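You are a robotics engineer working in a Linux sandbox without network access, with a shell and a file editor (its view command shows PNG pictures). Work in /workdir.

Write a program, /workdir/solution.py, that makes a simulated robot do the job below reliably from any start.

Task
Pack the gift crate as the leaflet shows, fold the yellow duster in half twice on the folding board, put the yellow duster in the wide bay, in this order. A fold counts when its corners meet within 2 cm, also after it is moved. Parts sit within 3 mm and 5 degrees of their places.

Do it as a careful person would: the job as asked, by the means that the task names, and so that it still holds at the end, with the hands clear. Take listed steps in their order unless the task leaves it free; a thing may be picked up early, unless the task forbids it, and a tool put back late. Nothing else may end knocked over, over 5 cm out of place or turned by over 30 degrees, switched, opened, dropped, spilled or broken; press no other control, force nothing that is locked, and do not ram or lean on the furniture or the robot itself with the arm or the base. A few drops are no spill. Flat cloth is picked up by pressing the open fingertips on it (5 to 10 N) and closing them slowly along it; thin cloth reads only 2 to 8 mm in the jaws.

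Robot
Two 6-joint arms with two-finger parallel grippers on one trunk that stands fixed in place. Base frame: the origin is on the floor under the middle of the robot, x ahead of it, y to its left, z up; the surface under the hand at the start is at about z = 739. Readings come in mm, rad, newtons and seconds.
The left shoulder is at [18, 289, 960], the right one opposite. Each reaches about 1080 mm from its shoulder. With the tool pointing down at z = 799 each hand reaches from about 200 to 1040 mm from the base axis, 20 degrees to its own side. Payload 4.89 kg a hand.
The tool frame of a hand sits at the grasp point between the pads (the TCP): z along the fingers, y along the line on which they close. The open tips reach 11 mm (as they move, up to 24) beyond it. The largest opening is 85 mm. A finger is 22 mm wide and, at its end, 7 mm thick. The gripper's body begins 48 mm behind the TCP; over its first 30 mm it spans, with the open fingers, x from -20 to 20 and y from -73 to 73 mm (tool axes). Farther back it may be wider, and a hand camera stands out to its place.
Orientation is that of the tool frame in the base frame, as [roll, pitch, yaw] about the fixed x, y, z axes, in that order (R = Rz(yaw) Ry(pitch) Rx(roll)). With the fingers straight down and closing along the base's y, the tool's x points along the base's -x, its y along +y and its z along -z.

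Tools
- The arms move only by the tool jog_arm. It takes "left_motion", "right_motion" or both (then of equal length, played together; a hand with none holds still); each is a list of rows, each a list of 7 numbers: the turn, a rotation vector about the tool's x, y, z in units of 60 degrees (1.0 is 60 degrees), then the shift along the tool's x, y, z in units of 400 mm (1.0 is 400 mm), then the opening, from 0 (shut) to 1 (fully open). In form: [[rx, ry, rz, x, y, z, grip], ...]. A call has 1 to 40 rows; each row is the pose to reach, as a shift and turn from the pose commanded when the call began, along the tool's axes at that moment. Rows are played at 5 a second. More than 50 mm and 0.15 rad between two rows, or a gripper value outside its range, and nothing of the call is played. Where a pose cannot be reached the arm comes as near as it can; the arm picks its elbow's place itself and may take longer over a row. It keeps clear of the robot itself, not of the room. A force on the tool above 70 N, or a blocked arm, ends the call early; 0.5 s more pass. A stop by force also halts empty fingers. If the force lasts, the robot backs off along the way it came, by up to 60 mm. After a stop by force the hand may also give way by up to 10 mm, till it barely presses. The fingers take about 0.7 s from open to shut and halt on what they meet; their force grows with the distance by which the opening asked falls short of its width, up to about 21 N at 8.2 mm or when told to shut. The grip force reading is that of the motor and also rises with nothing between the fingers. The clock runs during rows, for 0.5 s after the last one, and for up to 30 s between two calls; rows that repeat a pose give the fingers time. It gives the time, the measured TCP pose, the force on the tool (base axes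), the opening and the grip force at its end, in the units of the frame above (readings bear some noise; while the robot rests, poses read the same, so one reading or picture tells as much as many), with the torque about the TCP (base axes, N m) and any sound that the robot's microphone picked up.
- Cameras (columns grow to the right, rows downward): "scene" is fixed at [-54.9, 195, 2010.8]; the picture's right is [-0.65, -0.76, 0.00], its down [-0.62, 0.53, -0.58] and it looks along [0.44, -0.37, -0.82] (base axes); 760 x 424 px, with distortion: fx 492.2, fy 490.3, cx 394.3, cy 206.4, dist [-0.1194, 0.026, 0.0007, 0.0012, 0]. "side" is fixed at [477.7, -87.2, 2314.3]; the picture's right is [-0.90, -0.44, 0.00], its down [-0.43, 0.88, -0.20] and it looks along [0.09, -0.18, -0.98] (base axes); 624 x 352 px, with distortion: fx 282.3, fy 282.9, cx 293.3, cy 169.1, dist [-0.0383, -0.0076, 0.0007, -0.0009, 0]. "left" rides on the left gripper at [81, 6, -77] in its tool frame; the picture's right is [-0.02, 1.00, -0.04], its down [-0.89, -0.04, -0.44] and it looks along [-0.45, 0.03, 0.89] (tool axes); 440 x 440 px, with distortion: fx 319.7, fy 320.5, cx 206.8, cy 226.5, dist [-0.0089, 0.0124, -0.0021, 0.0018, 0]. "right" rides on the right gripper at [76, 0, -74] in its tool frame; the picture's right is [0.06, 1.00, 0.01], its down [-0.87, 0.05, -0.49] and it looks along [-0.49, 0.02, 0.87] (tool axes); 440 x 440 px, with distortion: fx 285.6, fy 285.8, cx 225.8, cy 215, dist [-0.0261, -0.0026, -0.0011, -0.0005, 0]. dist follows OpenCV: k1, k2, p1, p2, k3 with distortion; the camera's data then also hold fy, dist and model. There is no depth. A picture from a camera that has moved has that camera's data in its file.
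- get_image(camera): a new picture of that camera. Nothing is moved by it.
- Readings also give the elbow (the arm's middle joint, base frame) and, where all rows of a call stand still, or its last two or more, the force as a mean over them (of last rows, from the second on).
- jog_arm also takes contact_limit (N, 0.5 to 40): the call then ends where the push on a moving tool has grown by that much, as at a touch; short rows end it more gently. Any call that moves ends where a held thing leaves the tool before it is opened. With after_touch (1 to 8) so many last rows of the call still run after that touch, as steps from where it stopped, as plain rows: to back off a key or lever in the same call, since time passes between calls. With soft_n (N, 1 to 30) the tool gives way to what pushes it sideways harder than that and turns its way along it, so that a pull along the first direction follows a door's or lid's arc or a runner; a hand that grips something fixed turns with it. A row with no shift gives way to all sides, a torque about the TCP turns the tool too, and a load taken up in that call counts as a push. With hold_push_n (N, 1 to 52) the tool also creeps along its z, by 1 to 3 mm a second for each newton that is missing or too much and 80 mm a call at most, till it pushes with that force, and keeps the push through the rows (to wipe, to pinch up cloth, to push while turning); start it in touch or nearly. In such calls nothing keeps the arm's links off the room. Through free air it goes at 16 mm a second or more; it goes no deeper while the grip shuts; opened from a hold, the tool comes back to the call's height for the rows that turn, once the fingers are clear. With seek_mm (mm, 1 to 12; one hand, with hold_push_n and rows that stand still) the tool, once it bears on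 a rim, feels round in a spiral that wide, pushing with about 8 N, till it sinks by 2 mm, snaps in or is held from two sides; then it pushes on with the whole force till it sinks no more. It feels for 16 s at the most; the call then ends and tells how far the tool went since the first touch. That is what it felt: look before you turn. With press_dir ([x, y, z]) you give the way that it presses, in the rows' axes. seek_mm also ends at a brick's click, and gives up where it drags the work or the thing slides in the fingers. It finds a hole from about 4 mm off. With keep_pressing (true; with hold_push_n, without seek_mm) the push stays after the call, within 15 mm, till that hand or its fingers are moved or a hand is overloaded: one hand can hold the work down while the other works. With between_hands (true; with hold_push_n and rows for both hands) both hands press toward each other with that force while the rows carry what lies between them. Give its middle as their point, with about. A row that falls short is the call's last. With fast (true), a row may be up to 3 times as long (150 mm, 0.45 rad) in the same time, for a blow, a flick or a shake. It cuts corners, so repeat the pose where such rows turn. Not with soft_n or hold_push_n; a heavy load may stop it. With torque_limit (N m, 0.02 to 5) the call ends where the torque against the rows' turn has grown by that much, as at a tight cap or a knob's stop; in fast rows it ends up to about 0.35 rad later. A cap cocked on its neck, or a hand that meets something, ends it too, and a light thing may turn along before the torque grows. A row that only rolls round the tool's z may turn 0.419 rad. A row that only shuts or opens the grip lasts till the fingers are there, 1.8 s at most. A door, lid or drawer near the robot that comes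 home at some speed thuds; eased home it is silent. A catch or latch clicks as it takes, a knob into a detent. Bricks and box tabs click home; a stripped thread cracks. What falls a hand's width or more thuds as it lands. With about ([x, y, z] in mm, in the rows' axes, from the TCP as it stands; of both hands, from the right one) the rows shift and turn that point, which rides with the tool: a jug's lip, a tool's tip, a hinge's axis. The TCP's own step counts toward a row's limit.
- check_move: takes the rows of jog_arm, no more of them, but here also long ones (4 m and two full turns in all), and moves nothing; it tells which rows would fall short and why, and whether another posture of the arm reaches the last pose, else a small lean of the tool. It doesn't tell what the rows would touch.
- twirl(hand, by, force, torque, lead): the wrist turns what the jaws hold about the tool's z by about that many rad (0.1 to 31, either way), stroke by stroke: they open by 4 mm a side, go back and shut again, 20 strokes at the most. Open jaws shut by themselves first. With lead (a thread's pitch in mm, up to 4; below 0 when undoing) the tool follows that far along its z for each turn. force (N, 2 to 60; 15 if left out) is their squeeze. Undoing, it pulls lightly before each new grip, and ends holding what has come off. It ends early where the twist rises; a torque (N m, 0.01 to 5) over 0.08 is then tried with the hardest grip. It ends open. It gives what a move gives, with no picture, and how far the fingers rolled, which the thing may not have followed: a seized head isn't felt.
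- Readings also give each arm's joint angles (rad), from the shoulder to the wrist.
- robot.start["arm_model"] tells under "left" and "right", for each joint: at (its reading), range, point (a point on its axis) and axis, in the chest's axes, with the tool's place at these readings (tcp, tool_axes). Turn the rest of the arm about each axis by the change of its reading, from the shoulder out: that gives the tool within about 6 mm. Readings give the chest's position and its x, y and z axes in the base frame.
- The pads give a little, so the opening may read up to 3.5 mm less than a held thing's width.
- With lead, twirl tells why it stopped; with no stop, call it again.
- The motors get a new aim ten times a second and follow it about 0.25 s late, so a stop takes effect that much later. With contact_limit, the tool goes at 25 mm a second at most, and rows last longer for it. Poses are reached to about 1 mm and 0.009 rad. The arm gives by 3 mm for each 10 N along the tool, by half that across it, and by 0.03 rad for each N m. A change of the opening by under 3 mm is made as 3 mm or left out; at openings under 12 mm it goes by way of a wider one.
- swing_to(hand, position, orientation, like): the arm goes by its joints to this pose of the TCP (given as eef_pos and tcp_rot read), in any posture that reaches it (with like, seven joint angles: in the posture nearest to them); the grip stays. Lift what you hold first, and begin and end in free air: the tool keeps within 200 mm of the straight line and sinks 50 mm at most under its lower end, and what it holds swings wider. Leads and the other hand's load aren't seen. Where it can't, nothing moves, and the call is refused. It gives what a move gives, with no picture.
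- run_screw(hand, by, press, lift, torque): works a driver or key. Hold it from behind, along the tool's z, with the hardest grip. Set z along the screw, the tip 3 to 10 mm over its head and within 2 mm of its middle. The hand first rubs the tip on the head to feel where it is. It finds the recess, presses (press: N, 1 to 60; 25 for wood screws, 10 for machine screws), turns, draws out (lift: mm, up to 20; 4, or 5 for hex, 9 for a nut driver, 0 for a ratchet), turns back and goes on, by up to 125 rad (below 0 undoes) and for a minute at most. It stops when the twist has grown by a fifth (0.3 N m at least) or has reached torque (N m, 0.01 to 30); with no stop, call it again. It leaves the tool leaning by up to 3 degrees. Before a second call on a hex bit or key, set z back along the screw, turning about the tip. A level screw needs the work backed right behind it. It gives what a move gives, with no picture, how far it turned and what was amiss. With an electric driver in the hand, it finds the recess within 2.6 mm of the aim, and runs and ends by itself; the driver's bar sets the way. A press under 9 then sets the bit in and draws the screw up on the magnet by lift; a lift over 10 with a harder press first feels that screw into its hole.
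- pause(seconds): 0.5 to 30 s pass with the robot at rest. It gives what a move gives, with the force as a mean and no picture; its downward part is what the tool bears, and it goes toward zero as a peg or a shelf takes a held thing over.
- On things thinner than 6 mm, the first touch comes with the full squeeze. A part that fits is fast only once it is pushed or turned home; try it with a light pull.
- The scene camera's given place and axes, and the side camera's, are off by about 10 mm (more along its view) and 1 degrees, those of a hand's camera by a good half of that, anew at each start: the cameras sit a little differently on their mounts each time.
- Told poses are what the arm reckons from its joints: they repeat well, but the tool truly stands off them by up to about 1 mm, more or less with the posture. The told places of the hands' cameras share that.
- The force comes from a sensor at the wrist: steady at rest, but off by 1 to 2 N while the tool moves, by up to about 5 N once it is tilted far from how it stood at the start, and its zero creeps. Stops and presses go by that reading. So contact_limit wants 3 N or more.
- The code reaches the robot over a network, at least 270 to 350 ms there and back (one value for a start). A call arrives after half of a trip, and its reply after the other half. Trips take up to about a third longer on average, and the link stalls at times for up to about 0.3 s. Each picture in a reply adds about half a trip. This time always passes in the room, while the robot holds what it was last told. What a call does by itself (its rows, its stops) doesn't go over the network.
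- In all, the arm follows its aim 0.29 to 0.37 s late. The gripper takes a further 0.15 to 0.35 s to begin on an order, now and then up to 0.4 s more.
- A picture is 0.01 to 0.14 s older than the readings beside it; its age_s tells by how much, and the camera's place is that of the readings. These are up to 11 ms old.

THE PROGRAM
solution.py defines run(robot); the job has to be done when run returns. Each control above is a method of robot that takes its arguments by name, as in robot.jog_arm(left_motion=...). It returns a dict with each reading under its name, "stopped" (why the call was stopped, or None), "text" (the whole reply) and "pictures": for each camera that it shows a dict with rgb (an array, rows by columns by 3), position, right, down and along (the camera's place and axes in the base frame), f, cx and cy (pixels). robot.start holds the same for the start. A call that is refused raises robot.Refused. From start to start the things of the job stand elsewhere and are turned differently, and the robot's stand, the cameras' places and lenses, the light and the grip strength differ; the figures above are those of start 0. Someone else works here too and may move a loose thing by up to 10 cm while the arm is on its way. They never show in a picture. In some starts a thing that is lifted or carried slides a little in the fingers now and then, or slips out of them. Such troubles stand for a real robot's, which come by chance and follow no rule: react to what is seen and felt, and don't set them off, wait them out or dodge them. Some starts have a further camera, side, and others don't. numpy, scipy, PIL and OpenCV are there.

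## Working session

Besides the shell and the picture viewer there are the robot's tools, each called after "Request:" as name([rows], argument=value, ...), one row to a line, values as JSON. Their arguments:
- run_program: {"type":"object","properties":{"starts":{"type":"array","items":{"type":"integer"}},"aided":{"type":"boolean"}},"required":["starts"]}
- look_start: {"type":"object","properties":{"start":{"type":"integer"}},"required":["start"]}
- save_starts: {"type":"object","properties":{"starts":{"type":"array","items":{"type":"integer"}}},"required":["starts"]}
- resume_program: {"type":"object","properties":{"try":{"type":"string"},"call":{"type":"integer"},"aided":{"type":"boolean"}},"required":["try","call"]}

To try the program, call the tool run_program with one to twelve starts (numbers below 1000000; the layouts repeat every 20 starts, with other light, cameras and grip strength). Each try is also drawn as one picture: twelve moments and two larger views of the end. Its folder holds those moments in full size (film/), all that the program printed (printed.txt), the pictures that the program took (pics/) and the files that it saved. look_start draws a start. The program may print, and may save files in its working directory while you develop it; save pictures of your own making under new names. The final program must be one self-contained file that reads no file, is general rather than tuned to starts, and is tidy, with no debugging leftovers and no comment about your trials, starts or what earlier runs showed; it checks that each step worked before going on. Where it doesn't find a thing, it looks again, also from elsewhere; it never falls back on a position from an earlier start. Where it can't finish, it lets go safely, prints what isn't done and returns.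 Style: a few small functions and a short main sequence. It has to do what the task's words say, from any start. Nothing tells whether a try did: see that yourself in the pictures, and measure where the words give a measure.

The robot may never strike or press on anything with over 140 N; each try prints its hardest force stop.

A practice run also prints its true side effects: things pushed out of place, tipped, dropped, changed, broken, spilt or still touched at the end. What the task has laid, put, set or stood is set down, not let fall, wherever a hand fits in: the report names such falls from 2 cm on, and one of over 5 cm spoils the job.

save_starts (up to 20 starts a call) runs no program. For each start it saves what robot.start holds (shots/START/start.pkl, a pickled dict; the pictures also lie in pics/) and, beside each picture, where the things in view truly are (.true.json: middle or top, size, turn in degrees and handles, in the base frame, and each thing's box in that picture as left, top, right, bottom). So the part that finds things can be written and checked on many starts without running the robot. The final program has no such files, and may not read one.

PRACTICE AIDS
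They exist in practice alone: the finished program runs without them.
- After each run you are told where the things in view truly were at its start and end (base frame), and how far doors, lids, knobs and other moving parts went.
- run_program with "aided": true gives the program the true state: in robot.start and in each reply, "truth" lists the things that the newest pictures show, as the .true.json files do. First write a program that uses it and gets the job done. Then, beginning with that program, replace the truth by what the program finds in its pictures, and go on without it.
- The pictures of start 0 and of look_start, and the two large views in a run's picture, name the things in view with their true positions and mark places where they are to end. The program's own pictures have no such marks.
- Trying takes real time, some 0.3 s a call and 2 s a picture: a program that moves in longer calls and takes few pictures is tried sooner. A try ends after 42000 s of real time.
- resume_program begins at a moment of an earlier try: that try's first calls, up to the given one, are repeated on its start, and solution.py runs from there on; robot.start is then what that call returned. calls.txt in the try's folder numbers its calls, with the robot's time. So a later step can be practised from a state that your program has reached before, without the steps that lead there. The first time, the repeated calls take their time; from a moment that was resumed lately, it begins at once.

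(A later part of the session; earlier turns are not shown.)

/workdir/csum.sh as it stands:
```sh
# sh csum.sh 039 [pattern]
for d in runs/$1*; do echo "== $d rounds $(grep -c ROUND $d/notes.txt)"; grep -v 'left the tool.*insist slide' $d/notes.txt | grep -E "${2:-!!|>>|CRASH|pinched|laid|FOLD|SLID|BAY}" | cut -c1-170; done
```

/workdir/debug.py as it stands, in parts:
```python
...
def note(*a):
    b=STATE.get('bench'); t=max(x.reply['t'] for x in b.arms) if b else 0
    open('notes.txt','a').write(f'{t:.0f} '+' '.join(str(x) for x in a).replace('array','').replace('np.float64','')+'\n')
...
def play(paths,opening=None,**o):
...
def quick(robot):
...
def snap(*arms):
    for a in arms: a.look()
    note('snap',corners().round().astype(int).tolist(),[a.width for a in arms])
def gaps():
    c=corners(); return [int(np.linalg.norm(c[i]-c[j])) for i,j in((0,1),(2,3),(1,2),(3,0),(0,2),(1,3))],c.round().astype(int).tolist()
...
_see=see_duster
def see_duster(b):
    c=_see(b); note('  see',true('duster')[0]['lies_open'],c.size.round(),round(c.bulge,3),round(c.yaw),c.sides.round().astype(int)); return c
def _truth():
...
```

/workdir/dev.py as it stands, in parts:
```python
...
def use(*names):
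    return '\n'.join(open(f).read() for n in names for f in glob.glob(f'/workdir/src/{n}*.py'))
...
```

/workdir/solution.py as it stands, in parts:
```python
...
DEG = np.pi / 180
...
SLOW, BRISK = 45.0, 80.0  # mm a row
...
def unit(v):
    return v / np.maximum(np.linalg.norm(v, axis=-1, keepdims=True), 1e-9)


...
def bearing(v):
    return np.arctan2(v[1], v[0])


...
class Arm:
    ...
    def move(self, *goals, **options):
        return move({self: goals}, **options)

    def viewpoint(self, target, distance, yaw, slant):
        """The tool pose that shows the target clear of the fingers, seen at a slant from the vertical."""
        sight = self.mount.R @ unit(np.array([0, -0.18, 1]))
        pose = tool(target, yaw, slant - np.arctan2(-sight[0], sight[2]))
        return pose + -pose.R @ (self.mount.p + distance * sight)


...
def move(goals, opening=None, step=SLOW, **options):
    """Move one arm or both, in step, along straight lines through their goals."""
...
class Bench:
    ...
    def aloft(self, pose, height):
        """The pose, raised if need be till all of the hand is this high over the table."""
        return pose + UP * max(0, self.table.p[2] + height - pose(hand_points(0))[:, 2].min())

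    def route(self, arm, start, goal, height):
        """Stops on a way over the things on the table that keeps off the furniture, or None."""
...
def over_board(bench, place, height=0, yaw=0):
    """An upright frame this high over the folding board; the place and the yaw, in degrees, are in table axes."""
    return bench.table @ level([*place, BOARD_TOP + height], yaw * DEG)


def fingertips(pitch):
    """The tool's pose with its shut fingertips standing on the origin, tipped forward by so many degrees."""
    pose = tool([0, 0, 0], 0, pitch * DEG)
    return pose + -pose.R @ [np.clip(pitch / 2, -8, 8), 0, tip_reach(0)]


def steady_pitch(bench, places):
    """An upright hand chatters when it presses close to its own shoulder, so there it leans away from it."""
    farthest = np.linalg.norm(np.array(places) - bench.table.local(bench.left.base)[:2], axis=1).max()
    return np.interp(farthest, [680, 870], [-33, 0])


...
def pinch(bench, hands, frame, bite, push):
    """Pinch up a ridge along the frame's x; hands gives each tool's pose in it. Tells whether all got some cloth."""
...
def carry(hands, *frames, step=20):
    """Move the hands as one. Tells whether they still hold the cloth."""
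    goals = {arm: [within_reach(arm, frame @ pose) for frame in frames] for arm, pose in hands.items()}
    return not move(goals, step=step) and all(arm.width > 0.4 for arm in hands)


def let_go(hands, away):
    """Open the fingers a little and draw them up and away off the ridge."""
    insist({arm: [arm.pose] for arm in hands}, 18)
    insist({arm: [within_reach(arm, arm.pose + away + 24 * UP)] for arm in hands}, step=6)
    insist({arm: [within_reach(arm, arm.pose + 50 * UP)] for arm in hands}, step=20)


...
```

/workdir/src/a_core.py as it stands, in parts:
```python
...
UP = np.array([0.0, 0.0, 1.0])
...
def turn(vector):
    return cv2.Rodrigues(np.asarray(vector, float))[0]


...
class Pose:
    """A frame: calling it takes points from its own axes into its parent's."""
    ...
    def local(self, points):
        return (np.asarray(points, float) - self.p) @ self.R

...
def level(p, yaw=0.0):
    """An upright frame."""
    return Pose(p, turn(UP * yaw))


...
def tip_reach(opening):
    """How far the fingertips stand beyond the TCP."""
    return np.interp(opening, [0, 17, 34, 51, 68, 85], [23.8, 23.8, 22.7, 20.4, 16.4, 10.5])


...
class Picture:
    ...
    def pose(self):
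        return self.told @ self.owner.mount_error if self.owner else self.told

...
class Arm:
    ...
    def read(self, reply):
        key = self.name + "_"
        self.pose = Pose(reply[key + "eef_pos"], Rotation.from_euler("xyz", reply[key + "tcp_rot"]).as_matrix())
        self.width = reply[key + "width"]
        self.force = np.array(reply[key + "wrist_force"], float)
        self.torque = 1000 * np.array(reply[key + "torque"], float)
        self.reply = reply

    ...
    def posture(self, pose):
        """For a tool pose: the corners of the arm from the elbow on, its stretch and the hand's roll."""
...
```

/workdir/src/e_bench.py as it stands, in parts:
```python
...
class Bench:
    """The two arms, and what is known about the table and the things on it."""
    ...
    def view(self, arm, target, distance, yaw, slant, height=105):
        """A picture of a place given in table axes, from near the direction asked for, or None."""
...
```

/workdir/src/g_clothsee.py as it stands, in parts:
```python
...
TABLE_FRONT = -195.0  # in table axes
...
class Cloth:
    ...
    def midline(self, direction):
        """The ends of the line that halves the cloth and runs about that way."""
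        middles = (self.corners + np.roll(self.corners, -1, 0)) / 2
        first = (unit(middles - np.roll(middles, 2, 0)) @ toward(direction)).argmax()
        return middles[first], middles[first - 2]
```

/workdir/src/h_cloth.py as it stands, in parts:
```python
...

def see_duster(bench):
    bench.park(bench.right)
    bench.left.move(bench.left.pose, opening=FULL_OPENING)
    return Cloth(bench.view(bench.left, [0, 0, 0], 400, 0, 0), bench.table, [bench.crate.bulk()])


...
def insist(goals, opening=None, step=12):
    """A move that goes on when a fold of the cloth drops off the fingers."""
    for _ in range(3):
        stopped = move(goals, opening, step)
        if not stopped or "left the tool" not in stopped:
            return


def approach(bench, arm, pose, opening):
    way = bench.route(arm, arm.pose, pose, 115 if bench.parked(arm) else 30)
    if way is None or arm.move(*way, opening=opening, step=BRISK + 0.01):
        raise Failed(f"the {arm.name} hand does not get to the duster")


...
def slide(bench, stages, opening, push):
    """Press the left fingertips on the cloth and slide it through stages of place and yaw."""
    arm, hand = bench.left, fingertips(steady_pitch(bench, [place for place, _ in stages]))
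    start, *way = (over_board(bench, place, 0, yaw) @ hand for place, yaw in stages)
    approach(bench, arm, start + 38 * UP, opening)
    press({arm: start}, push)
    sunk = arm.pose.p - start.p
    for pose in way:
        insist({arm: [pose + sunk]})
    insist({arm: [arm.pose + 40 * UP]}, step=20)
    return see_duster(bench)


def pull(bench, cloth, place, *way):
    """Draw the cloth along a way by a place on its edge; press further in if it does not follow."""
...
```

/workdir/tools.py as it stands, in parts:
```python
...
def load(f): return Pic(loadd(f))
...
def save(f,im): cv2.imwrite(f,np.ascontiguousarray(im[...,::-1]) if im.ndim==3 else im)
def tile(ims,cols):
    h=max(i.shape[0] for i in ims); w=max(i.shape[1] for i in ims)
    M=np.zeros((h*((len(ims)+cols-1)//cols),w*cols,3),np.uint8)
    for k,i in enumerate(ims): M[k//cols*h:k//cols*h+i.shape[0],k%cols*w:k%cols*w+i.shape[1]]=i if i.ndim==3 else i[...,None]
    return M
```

View /workdir/v/a.png

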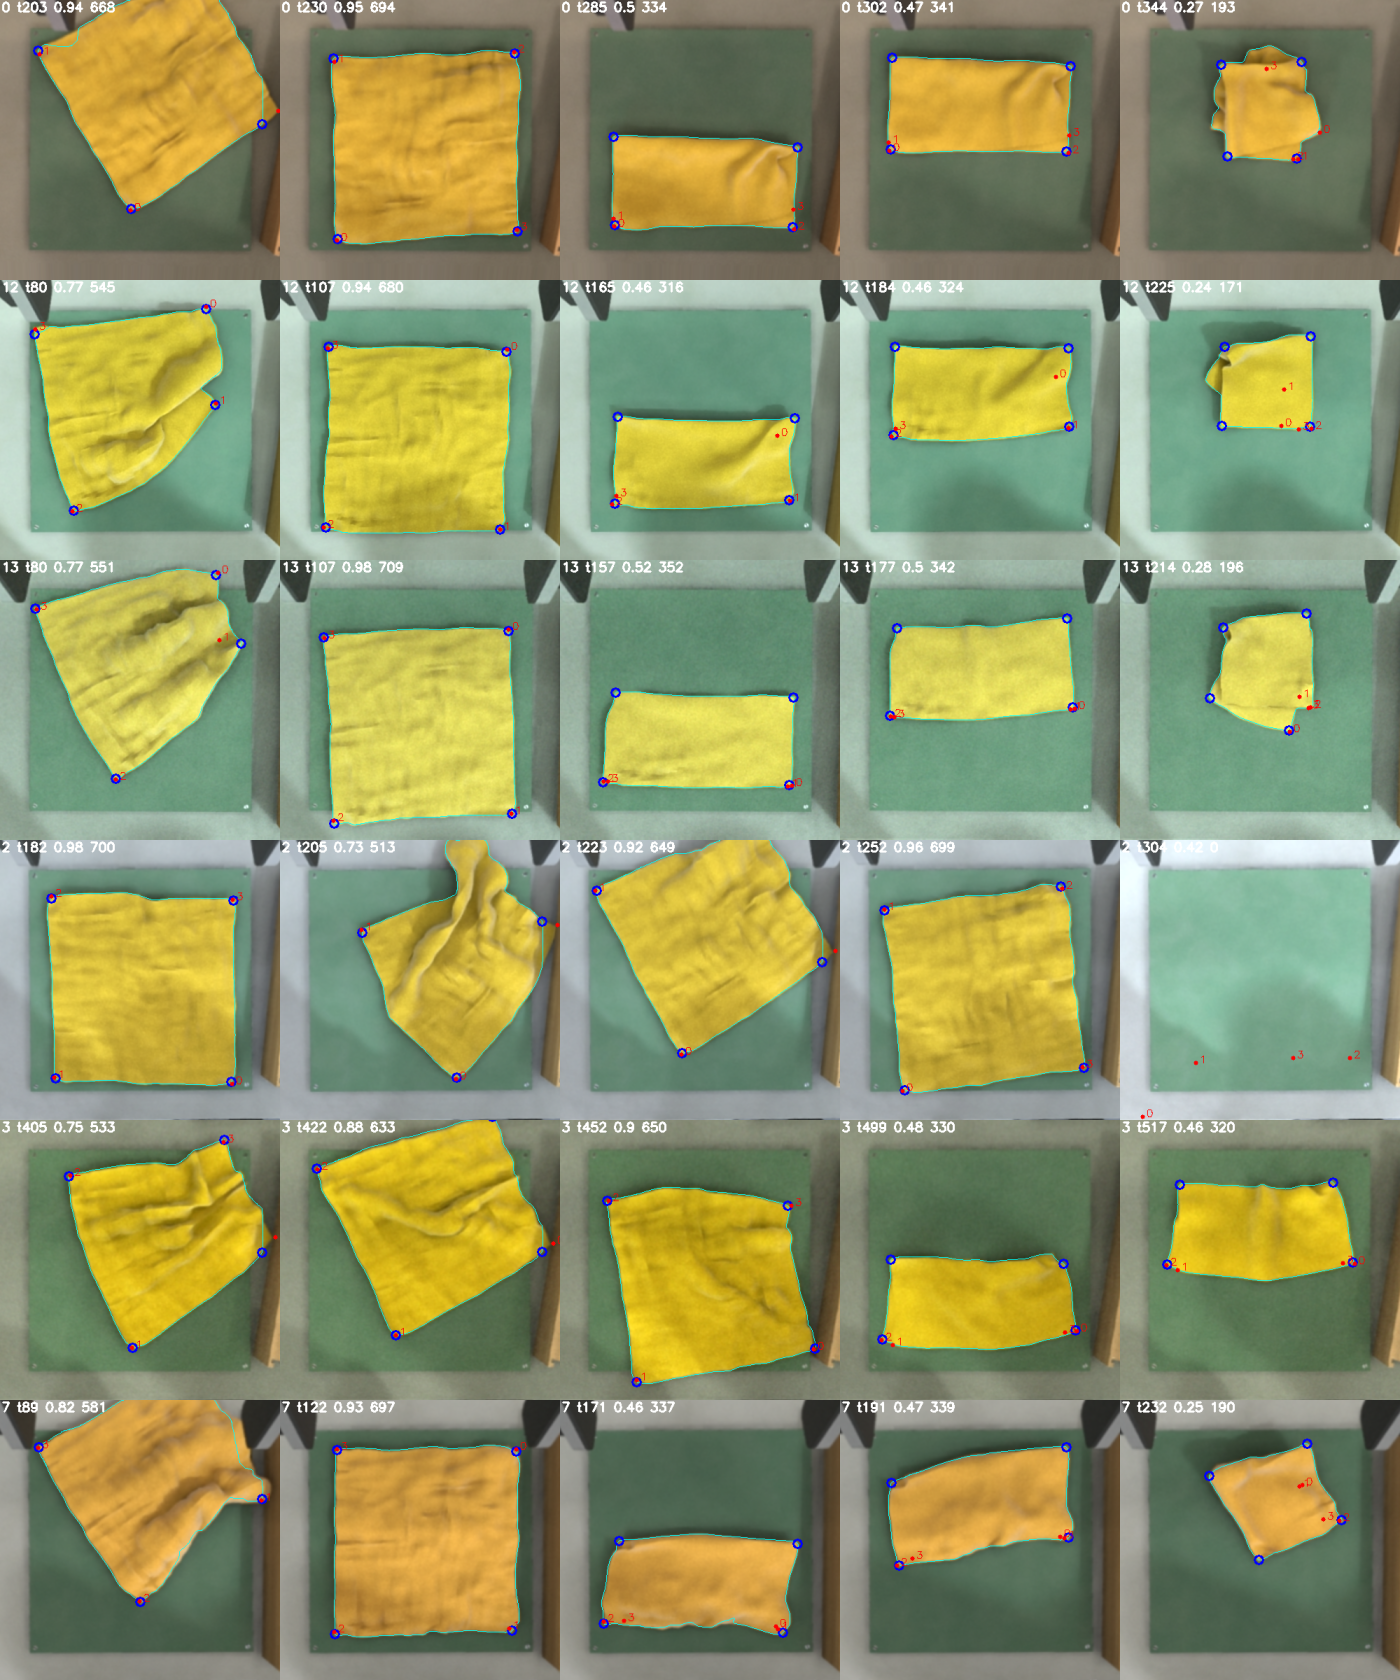

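```bash
cd /workdir
for s in 0 12 13 7 3 2; do echo == $s; grep -E 'pressed|shut|hang' runs/039_start$s/notes.txt | cut -c1-200; done; grep -B1 ROUND runs/039_start3/notes.txt runs/039_start2/notes.txt -h| grep see
```

```text
== 0
250 pressed r {2: 130, 3: 128} 46.4 F 18 l {0: 135, 1: 125} 46.0 F 19
258 shut r {2: 115, 3: 100} 7.6 F 18 l {0: 118, 1: 112} 7.6 F 17
263 hang r {2: 120, 3: 96} 2.1 F 0 l {0: 120, 1: 116} 2.1 F 0 [[-15, 113, 44], [-16, 111, 48], [-14, -146, 49], [-10, -135, 71]]
310 pressed l {0: 140, 1: 137, 2: 140, 3: 132} 60.0 F 27
319 shut l {0: 110, 1: 122, 2: 122, 3: 112} 8.7 F 27
323 hang l {0: 115, 1: 132, 2: 136, 3: 122} 2.5 F 0 [[-18, 19, 66], [7, 11, 36], [-1, -9, 34], [8, -16, 47]]
355 pressed l {0: 122, 1: 137, 2: 135, 3: 8} 52.8 F 20
358 shut l {0: 110, 1: 118, 2: 117, 3: 13} 8.0 F 22
362 hang l {0: 106, 1: 115, 2: 116, 3: 63} 2.9 F 0 [[80, -75, 120], [80, -46, 90], [116, -39, 86], [100, -33, 140]]
== 12
130 pressed r {0: 133, 1: 127} 44.5 F 16 l {2: 134, 3: 128} 45.6 F 19
139 shut r {0: 118, 1: 111} 1.9 F 14 l {2: 116, 3: 113} 6.7 F 18
143 hang r {0: 120, 1: 108} 1.9 F 0 l {2: 120, 3: 122} 1.6 F 0 [[-3, -130, 52], [-33, -125, 60], [-14, 131, 46], [-10, 129, 44]]
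191 pressed l {0: 109, 1: 134, 2: 143, 3: 133} 57.6 F 24
199 shut l {0: 105, 1: 119, 2: 124, 3: 116} 6.1 F 23
204 hang l {0: 124, 1: 122, 2: 127, 3: 127} 2.4 F 0 [[12, -11, 44], [-8, -19, 52], [-18, 11, 51], [4, -3, 42]]
239 pressed l {0: 111, 1: 62, 2: 130, 3: 123} 51.2 F 18
243 shut l {0: 99, 1: 52, 2: 109, 3: 108} 2.9 F 19
248 hang l {0: 102, 1: 75, 2: 102, 3: 109} 2.4 F 0 [[103, -36, 96], [108, -41, 127], [86, -101, 148], [103, -52, 94]]
== 13
122 pressed r {0: 134, 1: 133} 45.1 F 17 l {2: 134, 3: 133} 45.5 F 17
131 shut r {0: 116, 1: 115} 2.0 F 15 l {2: 111, 3: 117} 4.4 F 17
135 hang r {0: 122, 1: 119} 2.0 F 0 l {2: 120, 3: 121} 2.0 F 0 [[-32, -128, 42], [-36, -126, 45], [-35, 134, 47], [-32, 125, 45]]
185 pressed l {0: 142, 1: 138, 2: 145, 3: 140} 57.6 F 26
189 shut l {0: 132, 1: 114, 2: 121, 3: 118} 2.4 F 24
193 hang l {0: 151, 1: 121, 2: 122, 3: 122} 2.4 F -1 [[3, -9, 18], [-7, -10, 53], [-5, -4, 51], [-5, -7, 51]]
227 pressed l {0: 153, 1: 111, 2: 131, 3: 131} 52.4 F 19
231 shut l {0: 139, 1: 100, 2: 114, 3: 118} 2.4 F 21
235 hang l {0: 146, 1: 113, 2: 118, 3: 121} 2.4 F 0 [[95, -56, 59], [119, -50, 93], [99, -91, 115], [103, -72, 95]]
== 7
141 pressed r {0: 133, 1: 127} 45.2 F 18 l {2: 132, 3: 133} 44.9 F 19
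145 shut r {0: 114, 1: 112} 2.0 F 18 l {2: 93, 3: 119} 2.0 F 15
149 hang r {0: 115, 1: 114} 2.0 F 0 l {2: 85, 3: 122} 2.0 F 0 [[-9, -131, 51], [-3, -111, 50], [-13, 136, 91], [15, 113, 44]]
201 pressed l {0: 116, 1: 124, 2: 141, 3: 119} 57.5 F 24
206 shut l {0: 92, 1: 99, 2: 117, 3: 102} 3.7 F 23
210 hang l {0: 93, 1: 98, 2: 111, 3: 103} 3.1 F 0 [[-12, -24, 88], [-6, -35, 81], [-40, -23, 86], [-35, -14, 91]]
252 pressed l {0: 62, 1: 61, 2: 136, 3: 116} 52.0 F 19
256 shut l {0: 49, 1: 48, 2: 110, 3: 100} 7.5 F 23
261 hang l {0: 81, 1: 84, 2: 104, 3: 98} 3.1 F 0 [[107, -27, 116], [115, -30, 114], [126, -52, 104], [107, -40, 102]]
== 3
469 pressed r {0: 112, 3: 106} 45.2 F 17 l {1: 124, 2: 128} 44.5 F 18
473 shut r {0: 79, 3: 111} 6.5 F 1 l {1: 109, 2: 116} 2.0 F 0
476 hang r {0: 106, 3: 125} 1.7 F 0 l {1: 119, 2: 123} 2.0 F 0 [[-62, -144, 67], [-40, 108, 46], [-44, 127, 48], [-20, -130, 39]]
525 pressed l {0: 146, 1: 131, 2: 142, 3: 130} 58.5 F 28
533 shut l {0: 132, 1: 109, 2: 129, 3: 117} 7.5 F 27
538 hang l {0: 134, 1: 114, 2: 143, 3: 146} 2.4 F 0 [[-14, -27, 48], [29, 15, 52], [22, 15, 24], [4, -2, 24]]
== 2
273 pressed r {2: 130, 3: 132} 45.1 F 16 l {0: 134, 1: 131} 45.1 F 18
282 shut r {2: 116, 3: 114} 7.3 F 16 l {0: 116, 1: 115} 2.5 F 18
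287 hang r {2: 113, 3: 120} 1.7 F 0 l {0: 121, 1: 117} 2.0 F 0 [[-27, 124, 45], [-28, 118, 48], [-1, -140, 56], [-8, -135, 48]]
113   see 0.92 [271. 263.] 1.09 3 [261 262 220 252]
180   see 0.8 [268. 262.] 1.18 22 [261 230 152 258]
246   see 0.83 [271. 267.] 1.082 6 [259 177 254 262]
313   see 0.89 [272. 265.] 1.056 6 [263 257 219 259]
380   see 0.9 [281. 262.] 1.051 0 [267 210 262 259]
452   see 0.9 [274. 264.] 1.091 9 [263 253 208 258]
112   see 0.94 [277. 263.] 1.116 -1 [261 252 220 254]
182   see 0.98 [276. 269.] 1.058 0 [257 252 260 261]
252   see 0.96 [275. 269.] 1.049 7 [259 258 261 255]
```

```bash
cd /workdir
grep get_image runs/039_start13/calls.txt | tail -5
cat > ex15.py <<'E'

def eye(b):
    R=b.right; p=R.viewpoint(b.table([-20,-20,30]),330,b.table.yaw+35*DEG,62*DEG); p=b.aloft(p,70)
    R.move(*b.route(R,R.pose,p,120),opening=85,step=BRISK+.01)
@guarded
def run(robot):
    b=quick(robot); L,R=b.arms
    c=see_duster(b); eye(b)
    fl,nl,nr,fr=c.corners
    P=nr+FRAC*(fr-nr); Q=nl+FRAC*(fl-nl); d=unit(Q-P); yaw=bearing(d)/DEG-90; n=np.linalg.norm(Q-P)
    hands={L:fingertips(steady_pitch(b,[P]))}
    pinch(b,hands,over_board(b,P+INSET*d,0,yaw),BITE,PUSH); note('p',*gaps()); snap(R)
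    for s,h in PATH:
        carry(hands,over_board(b,P+(s if s>0 else n+s)*d,h,yaw),step=10); note('p',s,h,L.width,*gaps()); snap(R)
    let_go(hands,np.zeros(3)); snap(R)
    c=see_duster(b); note('FOLD2',*gaps())
E
cat > mk.sh <<'E'
# sh mk.sh ex15.py 'A=1;B=2'
(cat src/*.py debug.py $1; echo "$2") > solution.py; python3 -c "import solution"
E
cat > t_side.py <<'E'
# raw pictures of a run from the given look index on
from dev import *
import cv2,numpy as np
ims=[]
for d in sys.argv[3:]:
    d=sorted(glob.glob('runs/'+d+'*'))[0]; J=json.load(open(d+'/log.json'))['looks']
    fs=[f for f in sorted(glob.glob(d+'/pics/*.png'),key=lambda f:int(f.split('/')[-1].split('_')[0])) if f.split('_')[-1] in('left.png','right.png')][-len(J):]
    for f in fs[-int(sys.argv[2]):]:
        im=cv2.imread(f)[::-1,::-1,::-1]; ims.append(np.ascontiguousarray(im[90:410,40:400]))
sc=float(sys.argv[1]); save('v/a.png',cv2.resize(tile(ims,min(int(sys.argv[2]),int(1700/360/sc))),None,fx=sc,fy=sc,interpolation=cv2.INTER_AREA))
E
sh mk.sh ex15.py 'FRAC=.42;INSET=30;BITE=44;PUSH=20;PATH=((70,45),(130,70),(190,55),(-25,15))'
```

```text
55 106.9 s get_image
72 157.5 s get_image
82 177.2 s get_image
96 214.7 s get_image
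112 252.6 s get_image
```

Request:
resume_program(try="039_start13", call=72, aided=true)

```text
start 13: the program ran to its end; ended at 210 s after 29 calls; force stops 0; side effects: none; picture: runs/040_start13/film.png
truly, at the start (base frame, mm): long pale divider middle [829.0, 63.0, 772.0], turned -77.0 degrees; short dark divider middle [761.0, 48.0, 772.0], turned -77.0 degrees; long pale divider middle [727.0, 40.0, 772.0], turned 103.0 degrees; short dark divider middle [795.0, 56.0, 772.0], turned -77.0 degrees; name board middle [863.0, 71.0, 772.0], turned 103.0 degrees; feed bottle middle [584.0, -3.0, 792.0], turned 75.0 degrees; twine spool middle [658.0, -40.0, 780.0], turned 153.0 degrees; oil bottle middle [597.0, -100.0, 792.0], turned 27.0 degrees; seedling pot middle [533.0, -33.0, 779.0], turned -76.0 degrees; wax jar middle [559.0, 80.0, 779.0], turned -110.0 degrees; seedling pot middle [660.0, 96.0, 779.0], turned 20.0 degrees; yellow duster middle [571.0, 527.0, 769.0], its own corners [[622.0, 634.0, 770.0], [665.0, 566.0, 757.0], [501.0, 420.0, 753.0], [473.0, 575.0, 753.0]], 37% lying open; wide bay top [562.0, 227.0, 753.0], turned -79.0 degrees; gift crate middle [621.0, 238.0, 771.0], turned -79.0 degrees
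truly, at the end (base frame, mm): long pale divider middle [829.0, 63.0, 772.0], turned -77.0 degrees; short dark divider middle [761.0, 48.0, 772.0], turned -77.0 degrees; long pale divider middle [727.0, 40.0, 772.0], turned 103.0 degrees; short dark divider middle [795.0, 56.0, 772.0], turned -77.0 degrees; name board middle [863.0, 71.0, 772.0], turned 103.0 degrees; feed bottle middle [584.0, -3.0, 792.0], turned 75.0 degrees; twine spool middle [658.0, -40.0, 780.0], turned 153.0 degrees; oil bottle middle [597.0, -100.0, 792.0], turned 27.0 degrees; seedling pot middle [533.0, -33.0, 779.0], turned -76.0 degrees; wax jar middle [559.0, 80.0, 779.0], turned -110.0 degrees; seedling pot middle [660.0, 96.0, 779.0], turned 20.0 degrees; yellow duster middle [511.0, 590.0, 758.0], its own corners [[476.0, 570.0, 779.0], [461.0, 581.0, 779.0], [444.0, 622.0, 754.0], [446.0, 618.0, 753.0]], 22% lying open; folding board top [583.0, 531.0, 752.0], turned -77.0 degrees; wide bay top [562.0, 227.0, 753.0], turned -79.0 degrees; gift crate middle [621.0, 238.0, 771.0], turned -79.0 degrees
```

```bash
cd /workdir && cut -c1-170 runs/040*/notes.txt; python3 t_side.py 1.1 7 040
```

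```text
162   see 0.52 [135. 272.] 1.063 -1 [129 267 125 254]
174 !! left None [ 0.51 -0.61  7.64] press pinch
176   load 1 [22. -1.]
176 pressed l {0: 56, 1: 54, 2: 242, 3: 236} 45.5 F 22
183 shut l {0: 46, 1: 44, 2: 225, 3: 220} 7.3 F 20
185 !! left None [-1.6  0.7 -6.8] insist pinch
185 pinched [2.4]
185 p [13, 4, 253, 257, 262, 248] [[-98, -143, 6], [-108, -134, 6], [-115, 119, 7], [-114, 115, 6]]
185 snap [[-98, -143, 6], [-108, -134, 6], [-115, 119, 7], [-114, 115, 6]] [85.1]
188 p 70 45 2.4 [39, 4, 220, 209, 213, 215] [[-97, -94, 6], [-109, -98, 43], [-115, 119, 7], [-114, 115, 6]]
188 snap [[-97, -94, 6], [-109, -98, 43], [-115, 119, 7], [-114, 115, 6]] [85.1]
190 p 130 70 2.4 [34, 4, 160, 145, 149, 156] [[-98, -28, 29], [-109, -32, 61], [-115, 119, 7], [-114, 115, 6]]
190 snap [[-98, -28, 29], [-109, -32, 61], [-115, 119, 7], [-114, 115, 6]] [85.1]
193 p 190 55 2.4 [24, 4, 99, 102, 106, 95] [[-93, 17, 30], [-108, 28, 46], [-115, 119, 7], [-114, 115, 6]]
193 snap [[-93, 17, 30], [-108, 28, 46], [-115, 119, 7], [-114, 115, 6]] [85.1]
196 p -25 15 2.9 [25, 4, 58, 73, 76, 54] [[-78, 56, 29], [-101, 68, 29], [-115, 120, 7], [-114, 116, 6]]
196 snap [[-78, 56, 29], [-101, 68, 29], [-115, 120, 7], [-114, 116, 6]] [85.1]
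201 snap [[-95, 62, 32], [-108, 76, 32], [-115, 120, 7], [-114, 116, 6]] [85.1]
209   see 0.22 [140. 127.] 1.107 0 [123  95 134 122]
209 FOLD2 [18, 4, 50, 62, 65, 47] [[-95, 62, 32], [-108, 76, 32], [-115, 120, 7], [-114, 116, 6]]
```

View /workdir/v/a.png

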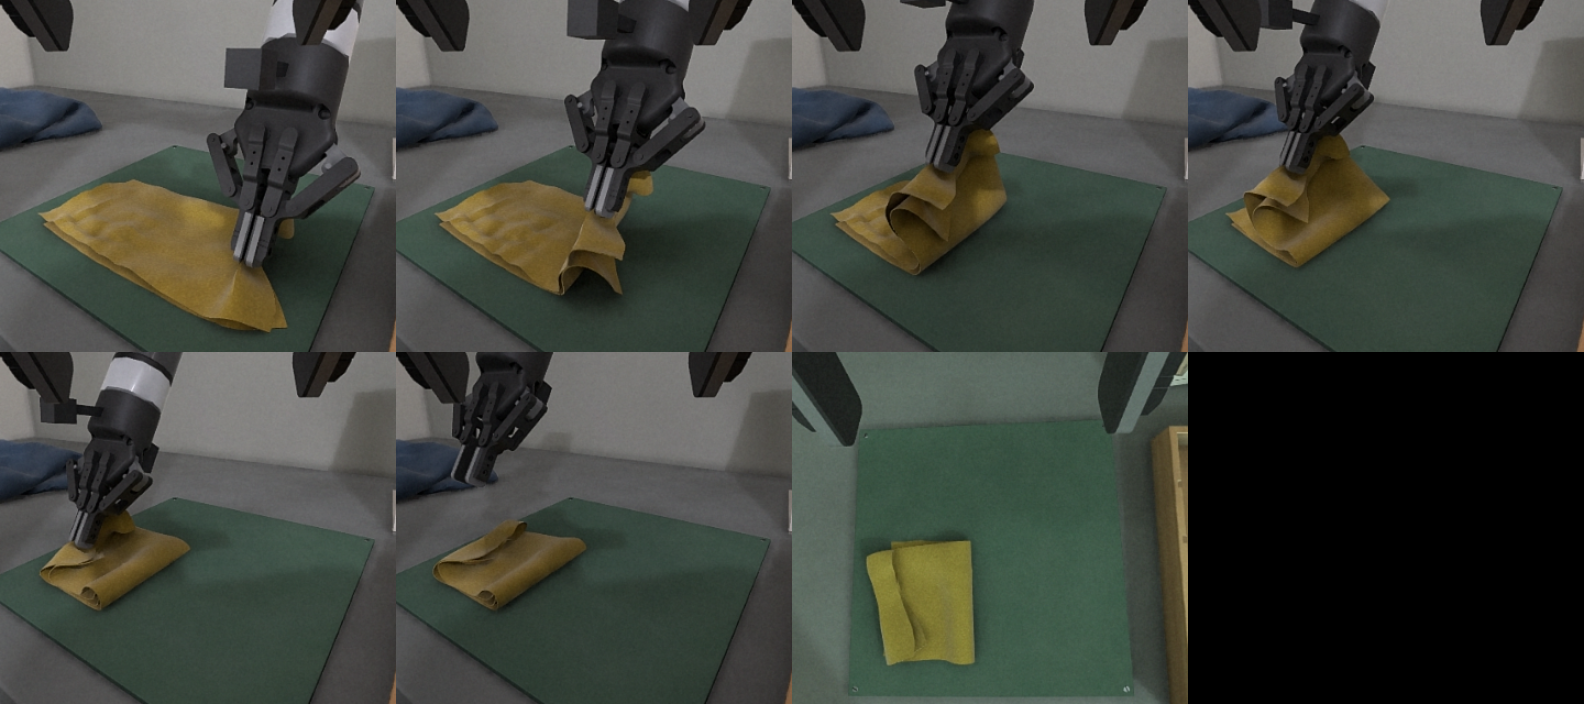

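```bash
cd /workdir
sh mk.sh ex15.py 'FRAC=.42;INSET=9;BITE=36;PUSH=16;PATH=((60,50),(125,75),(190,58),(-12,18))'
```

```text
(no output)
```

Request:
resume_program(try="039_start13", call=72, aided=true)

```text
start 13: the program ran to its end; ended at 211 s after 29 calls; force stops 0; side effects: none; picture: runs/041_start13/film.png
truly, at the start (base frame, mm): long pale divider middle [829.0, 63.0, 772.0], turned -77.0 degrees; short dark divider middle [761.0, 48.0, 772.0], turned -77.0 degrees; long pale divider middle [727.0, 40.0, 772.0], turned 103.0 degrees; short dark divider middle [795.0, 56.0, 772.0], turned -77.0 degrees; name board middle [863.0, 71.0, 772.0], turned 103.0 degrees; feed bottle middle [584.0, -3.0, 792.0], turned 75.0 degrees; twine spool middle [658.0, -40.0, 780.0], turned 153.0 degrees; oil bottle middle [597.0, -100.0, 792.0], turned 27.0 degrees; seedling pot middle [533.0, -33.0, 779.0], turned -76.0 degrees; wax jar middle [559.0, 80.0, 779.0], turned -110.0 degrees; seedling pot middle [660.0, 96.0, 779.0], turned 20.0 degrees; yellow duster middle [571.0, 527.0, 769.0], its own corners [[622.0, 634.0, 770.0], [665.0, 566.0, 757.0], [501.0, 420.0, 753.0], [473.0, 575.0, 753.0]], 37% lying open; wide bay top [562.0, 227.0, 753.0], turned -79.0 degrees; gift crate middle [621.0, 238.0, 771.0], turned -79.0 degrees
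truly, at the end (base frame, mm): long pale divider middle [829.0, 63.0, 772.0], turned -77.0 degrees; short dark divider middle [761.0, 48.0, 772.0], turned -77.0 degrees; long pale divider middle [727.0, 40.0, 772.0], turned 103.0 degrees; short dark divider middle [795.0, 56.0, 772.0], turned -77.0 degrees; name board middle [863.0, 71.0, 772.0], turned 103.0 degrees; feed bottle middle [584.0, -3.0, 792.0], turned 75.0 degrees; twine spool middle [658.0, -40.0, 780.0], turned 153.0 degrees; oil bottle middle [597.0, -100.0, 792.0], turned 27.0 degrees; seedling pot middle [533.0, -33.0, 779.0], turned -76.0 degrees; wax jar middle [559.0, 80.0, 779.0], turned -110.0 degrees; seedling pot middle [660.0, 96.0, 779.0], turned 20.0 degrees; yellow duster middle [499.0, 574.0, 758.0], its own corners [[441.0, 526.0, 753.0], [444.0, 662.0, 753.0], [433.0, 624.0, 753.0], [439.0, 616.0, 753.0]], 31% lying open; folding board top [583.0, 531.0, 752.0], turned -77.0 degrees; wide bay top [562.0, 227.0, 753.0], turned -79.0 degrees; gift crate middle [621.0, 238.0, 771.0], turned -79.0 degrees
```

```bash
cd /workdir && grep -v snap runs/041*/notes.txt | cut -c1-170 ; python3 t_side.py 1 7 041
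```

```text
162   see 0.52 [135. 272.] 1.064 -1 [129 267 125 254]
176   load 1 [18.  0.]
176 pressed l {0: 48, 1: 48, 2: 263, 3: 257} 37.2 F 18
184 shut l {0: 35, 1: 40, 2: 236, 3: 241} 8.4 F 13
186 pinched [2.0]
186 p [34, 24, 245, 261, 252, 252] [[-115, -149, 13], [-99, -137, 41], [-143, 102, 6], [-121, 112, 6]]
188 p 60 50 2.0 [92, 24, 206, 260, 251, 212] [[-116, -149, 13], [-98, -86, 79], [-143, 102, 6], [-121, 112, 6]]
191 p 125 75 2.0 [113, 24, 164, 175, 163, 167] [[-140, -62, 8], [-95, -21, 104], [-143, 102, 6], [-121, 112, 6]]
194 p 190 58 2.0 [109, 24, 111, 132, 121, 109] [[-138, -19, 9], [-94, 43, 87], [-143, 102, 6], [-121, 112, 6]]
197 p -12 18 2.0 [99, 10, 54, 91, 99, 50] [[-136, 25, 6], [-95, 105, 48], [-125, 124, 7], [-121, 115, 6]]
211   see 0.31 [161. 182.] 1.271 -3 [114 179 129 108]
211 FOLD2 [136, 10, 39, 90, 98, 46] [[-139, 27, 6], [-106, 159, 6], [-125, 124, 6], [-121, 115, 6]]
```

View /workdir/v/a.png

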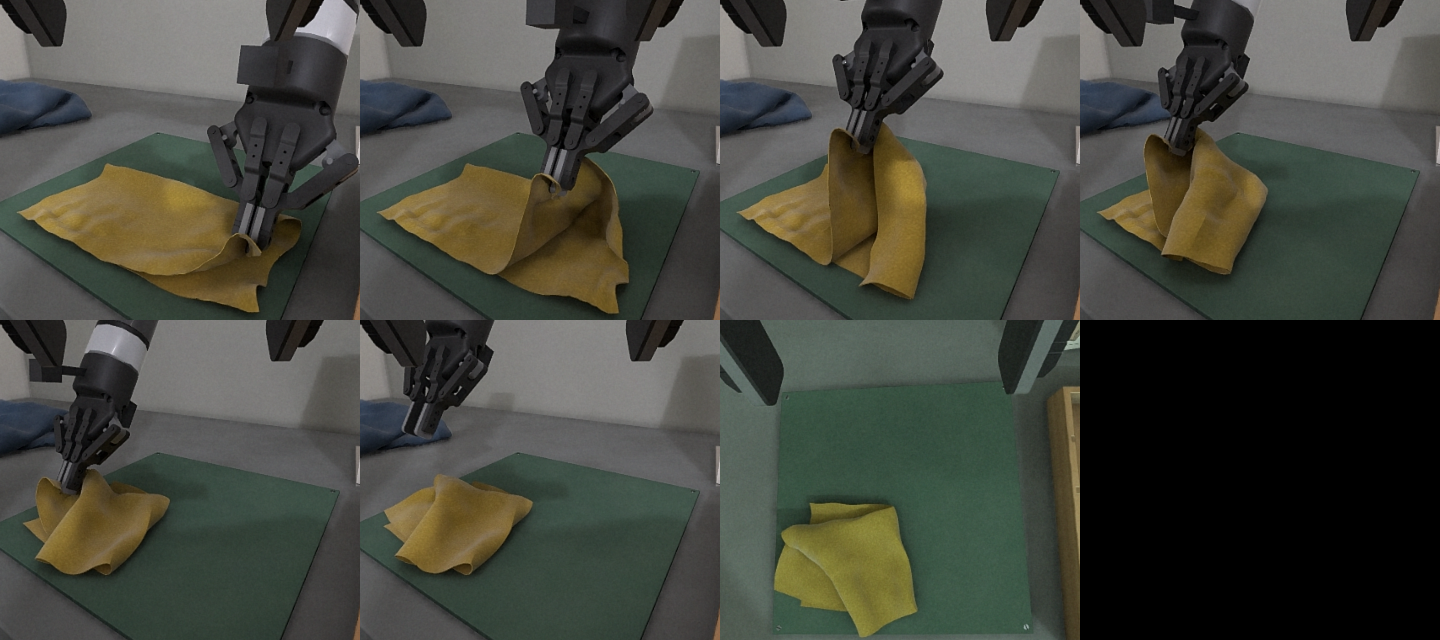

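```bash
cd /workdir
cat > t_reach.py <<'E'
from dev import *
exec(use('a_','b_','c_','d_','e_','f_','g_','h_'))
Q=pickle.load(open('cal/quick.pkl','rb'))
for q in sorted(Q.values(),key=lambda q:q['s']):
    if q['s'] not in (1,2,3,5,7,8,11,13): continue
    class Rb: start=pickle.load(open(f'shots/{q["s"]}/start.pkl','rb'))
    b=Bench(Rb); b.table=level(q['table'][:3],q['table'][3]); L,R=b.arms
    f=lambda a,p:'%d/%d/%d/z%d'%(np.hypot(*(p([0,0,-242])-a.base)[:2]),a.posture(p)[1],a.posture(p)[2]/DEG,a.posture(p)[0][:6,2].min()-b.table.p[2])
    g=lambda y,yaw,pitch,roll:over_board(b,[-173,y],-11)@Pose([0,0,0],turn([0,-roll*DEG,0]))@level([0,0,0],yaw*DEG)@fingertips(-pitch)
    print(q['s'],b.table.local(L.base)[:2].round(),f(L,g(-40,-90,40,45)),f(L,g(-60,-90,40,35)),f(L,g(-60,-90,25,35)),'|',f(L,g(80,90,40,45)),f(L,g(80,90,25,35)),'| R',f(R,g(-40,90,0,45)))
E
python3 t_reach.py
```

```text
1 [-643.  179.] 501/397/-43/z124 534/422/-42/z165 476/368/-58/z158 | 329/224/41/z127 330/220/64/z151 | R 646/550/38/z131
2 [-413.   -3.] 221/136/-54/z106 252/131/-50/z152 190/87/-76/z138 | 264/168/-39/z141 213/89/-26/z194 | R 818/720/35/z134
3 [-429.   59.] 285/169/-33/z140 315/190/-34/z165 252/129/-57/z159 | 214/107/-38/z141 171/41/-25/z194 | R 752/650/30/z141
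5 [-500.   43.] 305/213/-54/z105 338/223/-51/z151 279/171/-70/z144 | 270/163/-22/z141 235/98/3/z194 | R 797/702/39/z129
7 [-685.  134.] 497/399/-55/z104 531/420/-52/z148 476/371/-67/z148 | 380/270/37/z133 375/262/59/z157 | R 665/564/32/z137
8 [-460.   58.] 297/188/-41/z126 328/206/-40/z165 266/149/-62/z154 | 232/125/-31/z141 194/55/-10/z194 | R 778/683/42/z127
11 [-589.  157.] 450/344/-40/z129 483/368/-39/z165 423/313/-57/z160 | 282/165/21/z141 277/157/52/z166 | R 623/517/22/z151
13 [-534.    9.] 302/220/-68/z85 336/226/-63/z132 281/176/-80/z135 | 318/211/-16/z141 282/151/10/z194 | R 850/756/43/z125
```

```bash
cd /workdir && python3 - <<'E'
p='/workdir/src/h_cloth.py'; s=open(p).read()
s=s.replace("def see_duster(bench):","def see_duster(bench, place=(0, 0)):").replace("bench.view(bench.left, [0, 0, 0], 400, 0, 0)","bench.view(bench.left, [*place, 0], 400, 0, 0)")
s=s.replace("    insist({arm: [arm.pose + 40 * UP]}, step=20)\n    return see_duster(bench)","    insist({arm: [arm.pose + 40 * UP]}, step=20)\n    return see_duster(bench, [0.35 * stages[-1][0][0] - 10, 0])")
open(p,'w').write(s)
p='/workdir/debug.py'; s=open(p).read()
s=s.replace("def see_duster(b):\n    c=_see(b)","def see_duster(b,*a):\n    c=_see(b,*a)")
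open(p,'w').write(s)
E
cat > ex16.py <<'E'

def eye(b):
    R=b.right; p=R.viewpoint(b.table([-110,-40,10]),560,b.table.yaw+100*DEG,60*DEG); p=b.aloft(p,70)
    R.move(*b.route(R,R.pose,p,120),opening=85,step=BRISK+.01)
def jaw(b,place,height,roll,w,yaw=0,pitch=40):
    "lower fingertip at place"
    return over_board(b,place,height,yaw)@Pose([0,0,0],turn([0,-roll*DEG,0]))@level([w/2,0,0],-90*DEG)@fingertips(-pitch)@Pose([0,0,tip_reach(0)-tip_reach(w)])
def take_edge(b,y):
    L=b.left; X=TABLE_FRONT-6
    approach(b,L,jaw(b,[X-35,y],25,45,75),75)
    L.move(jaw(b,[X-25,y],-45,45,75),step=20); L.move(jaw(b,[X,y],-45,45,75),step=10); snap(L,b.right)
    L.move(jaw(b,[X,y],-3,45,75),step=10); snap(L,b.right)
    W=np.linspace(75,0,9)[1:]; L.play([jaw(b,[X,y],-3,45,w) for w in W],W); L.play([L.pose]*3); snap(L,b.right); note('took',L.width,*gaps())
@guarded
def run(robot):
    b=quick(robot); L,R=b.arms
    c=see_duster(b); l,r=c.midline(90)
    c=pull(b,c,r,[-60,-80],[-147,-10]); note('turned',*gaps())
    far,near=c.midline(20); d=unit(far-near)
    c=slide(b,[(near+80*d,bearing(d)/DEG),([-143,-40],-3)],70,12); note('placed',*gaps())
    far,near=c.midline(0); note(far,near); eye(b)
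    take_edge(b,near[1]); X=TABLE_FRONT-6; P=np.array([X,near[1]]); Q=far-[X-near[0],0]
    for s,h,roll in ((.2,55,20),(.5,78,-10),(.78,55,-35),(1,14,-40)):
        L.move(jaw(b,P+s*(Q-P),h,roll,0),step=10); note('p',s,L.width,*gaps()); snap(R)
    L.move(L.pose,opening=20); L.move(L.pose@Pose([0,0,-35]),step=8); L.move(L.pose+50*UP); snap(R)
    c=see_duster(b); note('FOLD2',*gaps())
E
sh mk.sh ex16.py ''
```

```text
(no output)
```

Request:
resume_program(try="039_start13", call=82, aided=true)

```text
start 13: the program ran to its end; ended at 266 s after 54 calls; force stops 0; side effects: none; picture: runs/042_start13/film.png
truly, at the start (base frame, mm): long pale divider middle [829.0, 63.0, 772.0], turned -77.0 degrees; short dark divider middle [761.0, 48.0, 772.0], turned -77.0 degrees; long pale divider middle [727.0, 40.0, 772.0], turned 103.0 degrees; short dark divider middle [795.0, 56.0, 772.0], turned -77.0 degrees; name board middle [863.0, 71.0, 772.0], turned 103.0 degrees; feed bottle middle [584.0, -3.0, 792.0], turned 75.0 degrees; twine spool middle [658.0, -40.0, 780.0], turned 153.0 degrees; oil bottle middle [597.0, -100.0, 792.0], turned 27.0 degrees; seedling pot middle [533.0, -33.0, 779.0], turned -76.0 degrees; wax jar middle [559.0, 80.0, 779.0], turned -110.0 degrees; seedling pot middle [660.0, 96.0, 779.0], turned 20.0 degrees; yellow duster middle [571.0, 527.0, 769.0], its own corners [[622.0, 634.0, 770.0], [665.0, 566.0, 757.0], [501.0, 420.0, 753.0], [473.0, 575.0, 753.0]], 37% lying open; wide bay top [562.0, 227.0, 753.0], turned -79.0 degrees; gift crate middle [621.0, 238.0, 771.0], turned -79.0 degrees
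truly, at the end (base frame, mm): long pale divider middle [829.0, 63.0, 772.0], turned -77.0 degrees; short dark divider middle [761.0, 48.0, 772.0], turned -77.0 degrees; long pale divider middle [727.0, 40.0, 772.0], turned 103.0 degrees; short dark divider middle [795.0, 56.0, 772.0], turned -77.0 degrees; name board middle [863.0, 71.0, 772.0], turned 103.0 degrees; feed bottle middle [584.0, -3.0, 792.0], turned 75.0 degrees; twine spool middle [658.0, -40.0, 780.0], turned 153.0 degrees; oil bottle middle [597.0, -100.0, 792.0], turned 27.0 degrees; seedling pot middle [533.0, -33.0, 779.0], turned -76.0 degrees; wax jar middle [559.0, 80.0, 779.0], turned -110.0 degrees; seedling pot middle [660.0, 96.0, 779.0], turned 20.0 degrees; yellow duster middle [499.0, 484.0, 752.0], its own corners [[362.0, 507.0, 741.0], [365.0, 509.0, 746.0], [610.0, 580.0, 753.0], [603.0, 578.0, 753.0]], 50% lying open; folding board top [583.0, 531.0, 752.0], turned -77.0 degrees; wide bay top [562.0, 227.0, 753.0], turned -79.0 degrees; gift crate middle [621.0, 238.0, 771.0], turned -79.0 degrees
```

```bash
cd /workdir && grep -v snap runs/042*/notes.txt | cut -c1-170 ; python3 t_side.py .78 14 042
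```

```text
182   see 0.5 [138. 265.] 1.073 3 [127 262 128 244]
191   load 1 [  8. -10.]
202   see 0.51 [275. 135.] 1.08 33 [269 119 258 130]
202 turned [9, 5, 261, 265, 270, 256] [[-193, 38, 1], [-187, 45, 1], [37, 180, 2], [33, 177, 1]]
212   load 1 [14.  0.]
216 !! left stopped in row 2 (left hand): the held thing left the tool; the commanded pose is now the measured one [-2.2 -1.2 -4.2] insist slide
220   see 0.5 [265. 133.] 1.082 3 [254 122 253 127]
220 placed [5, 6, 252, 250, 257, 246] [[-220, 29, -5], [-216, 30, -1], [36, 42, 7], [30, 41, 6]]
220 [ 37.61 -22.  ] [-215.29  -32.13]
230 !! left the arm fell short [-8.18 -1.32 64.98] move take_edge
230 >> left hand out of reach, approached as far as the arm can: row 1 (row 1: the arm would meet the robot's body; short by 13.0 mm and 0.0 rad)
230 >> left joints allow a turn about the tool's z of: [1.745, -4.189]
231 !! left the arm fell short [-31.64  -7.44  63.98] move take_edge
231 >> left hand out of reach, approached as far as the arm can: row 1 (row 1: the arm would meet the robot's body; short by 8.0 mm and 0.0 rad)
231 >> left joints allow a turn about the tool's z of: [1.745, 0.0]
237 !! left the arm fell short [11.26  2.28  5.87] take_edge run
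237 >> left hand out of reach, approached as far as the arm can: row 7 (row 7: the arm would meet the robot's body; short by 6.0 mm and 0.0 rad)
237 >> left joints allow a turn about the tool's z of: [1.745, -4.189]
239 took 0.0 [7, 6, 245, 245, 251, 238] [[-215, 29, 1], [-208, 27, 2], [36, 42, 7], [30, 41, 6]]
242 p 0.2 0.0 [6, 6, 254, 251, 257, 247] [[-221, 26, -6], [-217, 28, -1], [36, 42, 7], [30, 41, 6]]
246 p 0.5 0.0 [6, 6, 254, 251, 257, 247] [[-221, 26, -6], [-217, 28, -1], [36, 42, 7], [30, 41, 6]]
249 p 0.78 0.0 [6, 6, 254, 251, 257, 247] [[-221, 26, -6], [-217, 28, -1], [36, 42, 7], [30, 41, 6]]
252 p 1 0.0 [6, 6, 254, 251, 257, 247] [[-221, 26, -6], [-217, 28, -1], [36, 42, 7], [30, 41, 6]]
265   see 0.5 [240. 134.] 1.068 4 [229 125 232 127]
265 FOLD2 [6, 7, 255, 251, 258, 247] [[-221, 26, -6], [-217, 28, -1], [37, 42, 6], [30, 41, 6]]
```

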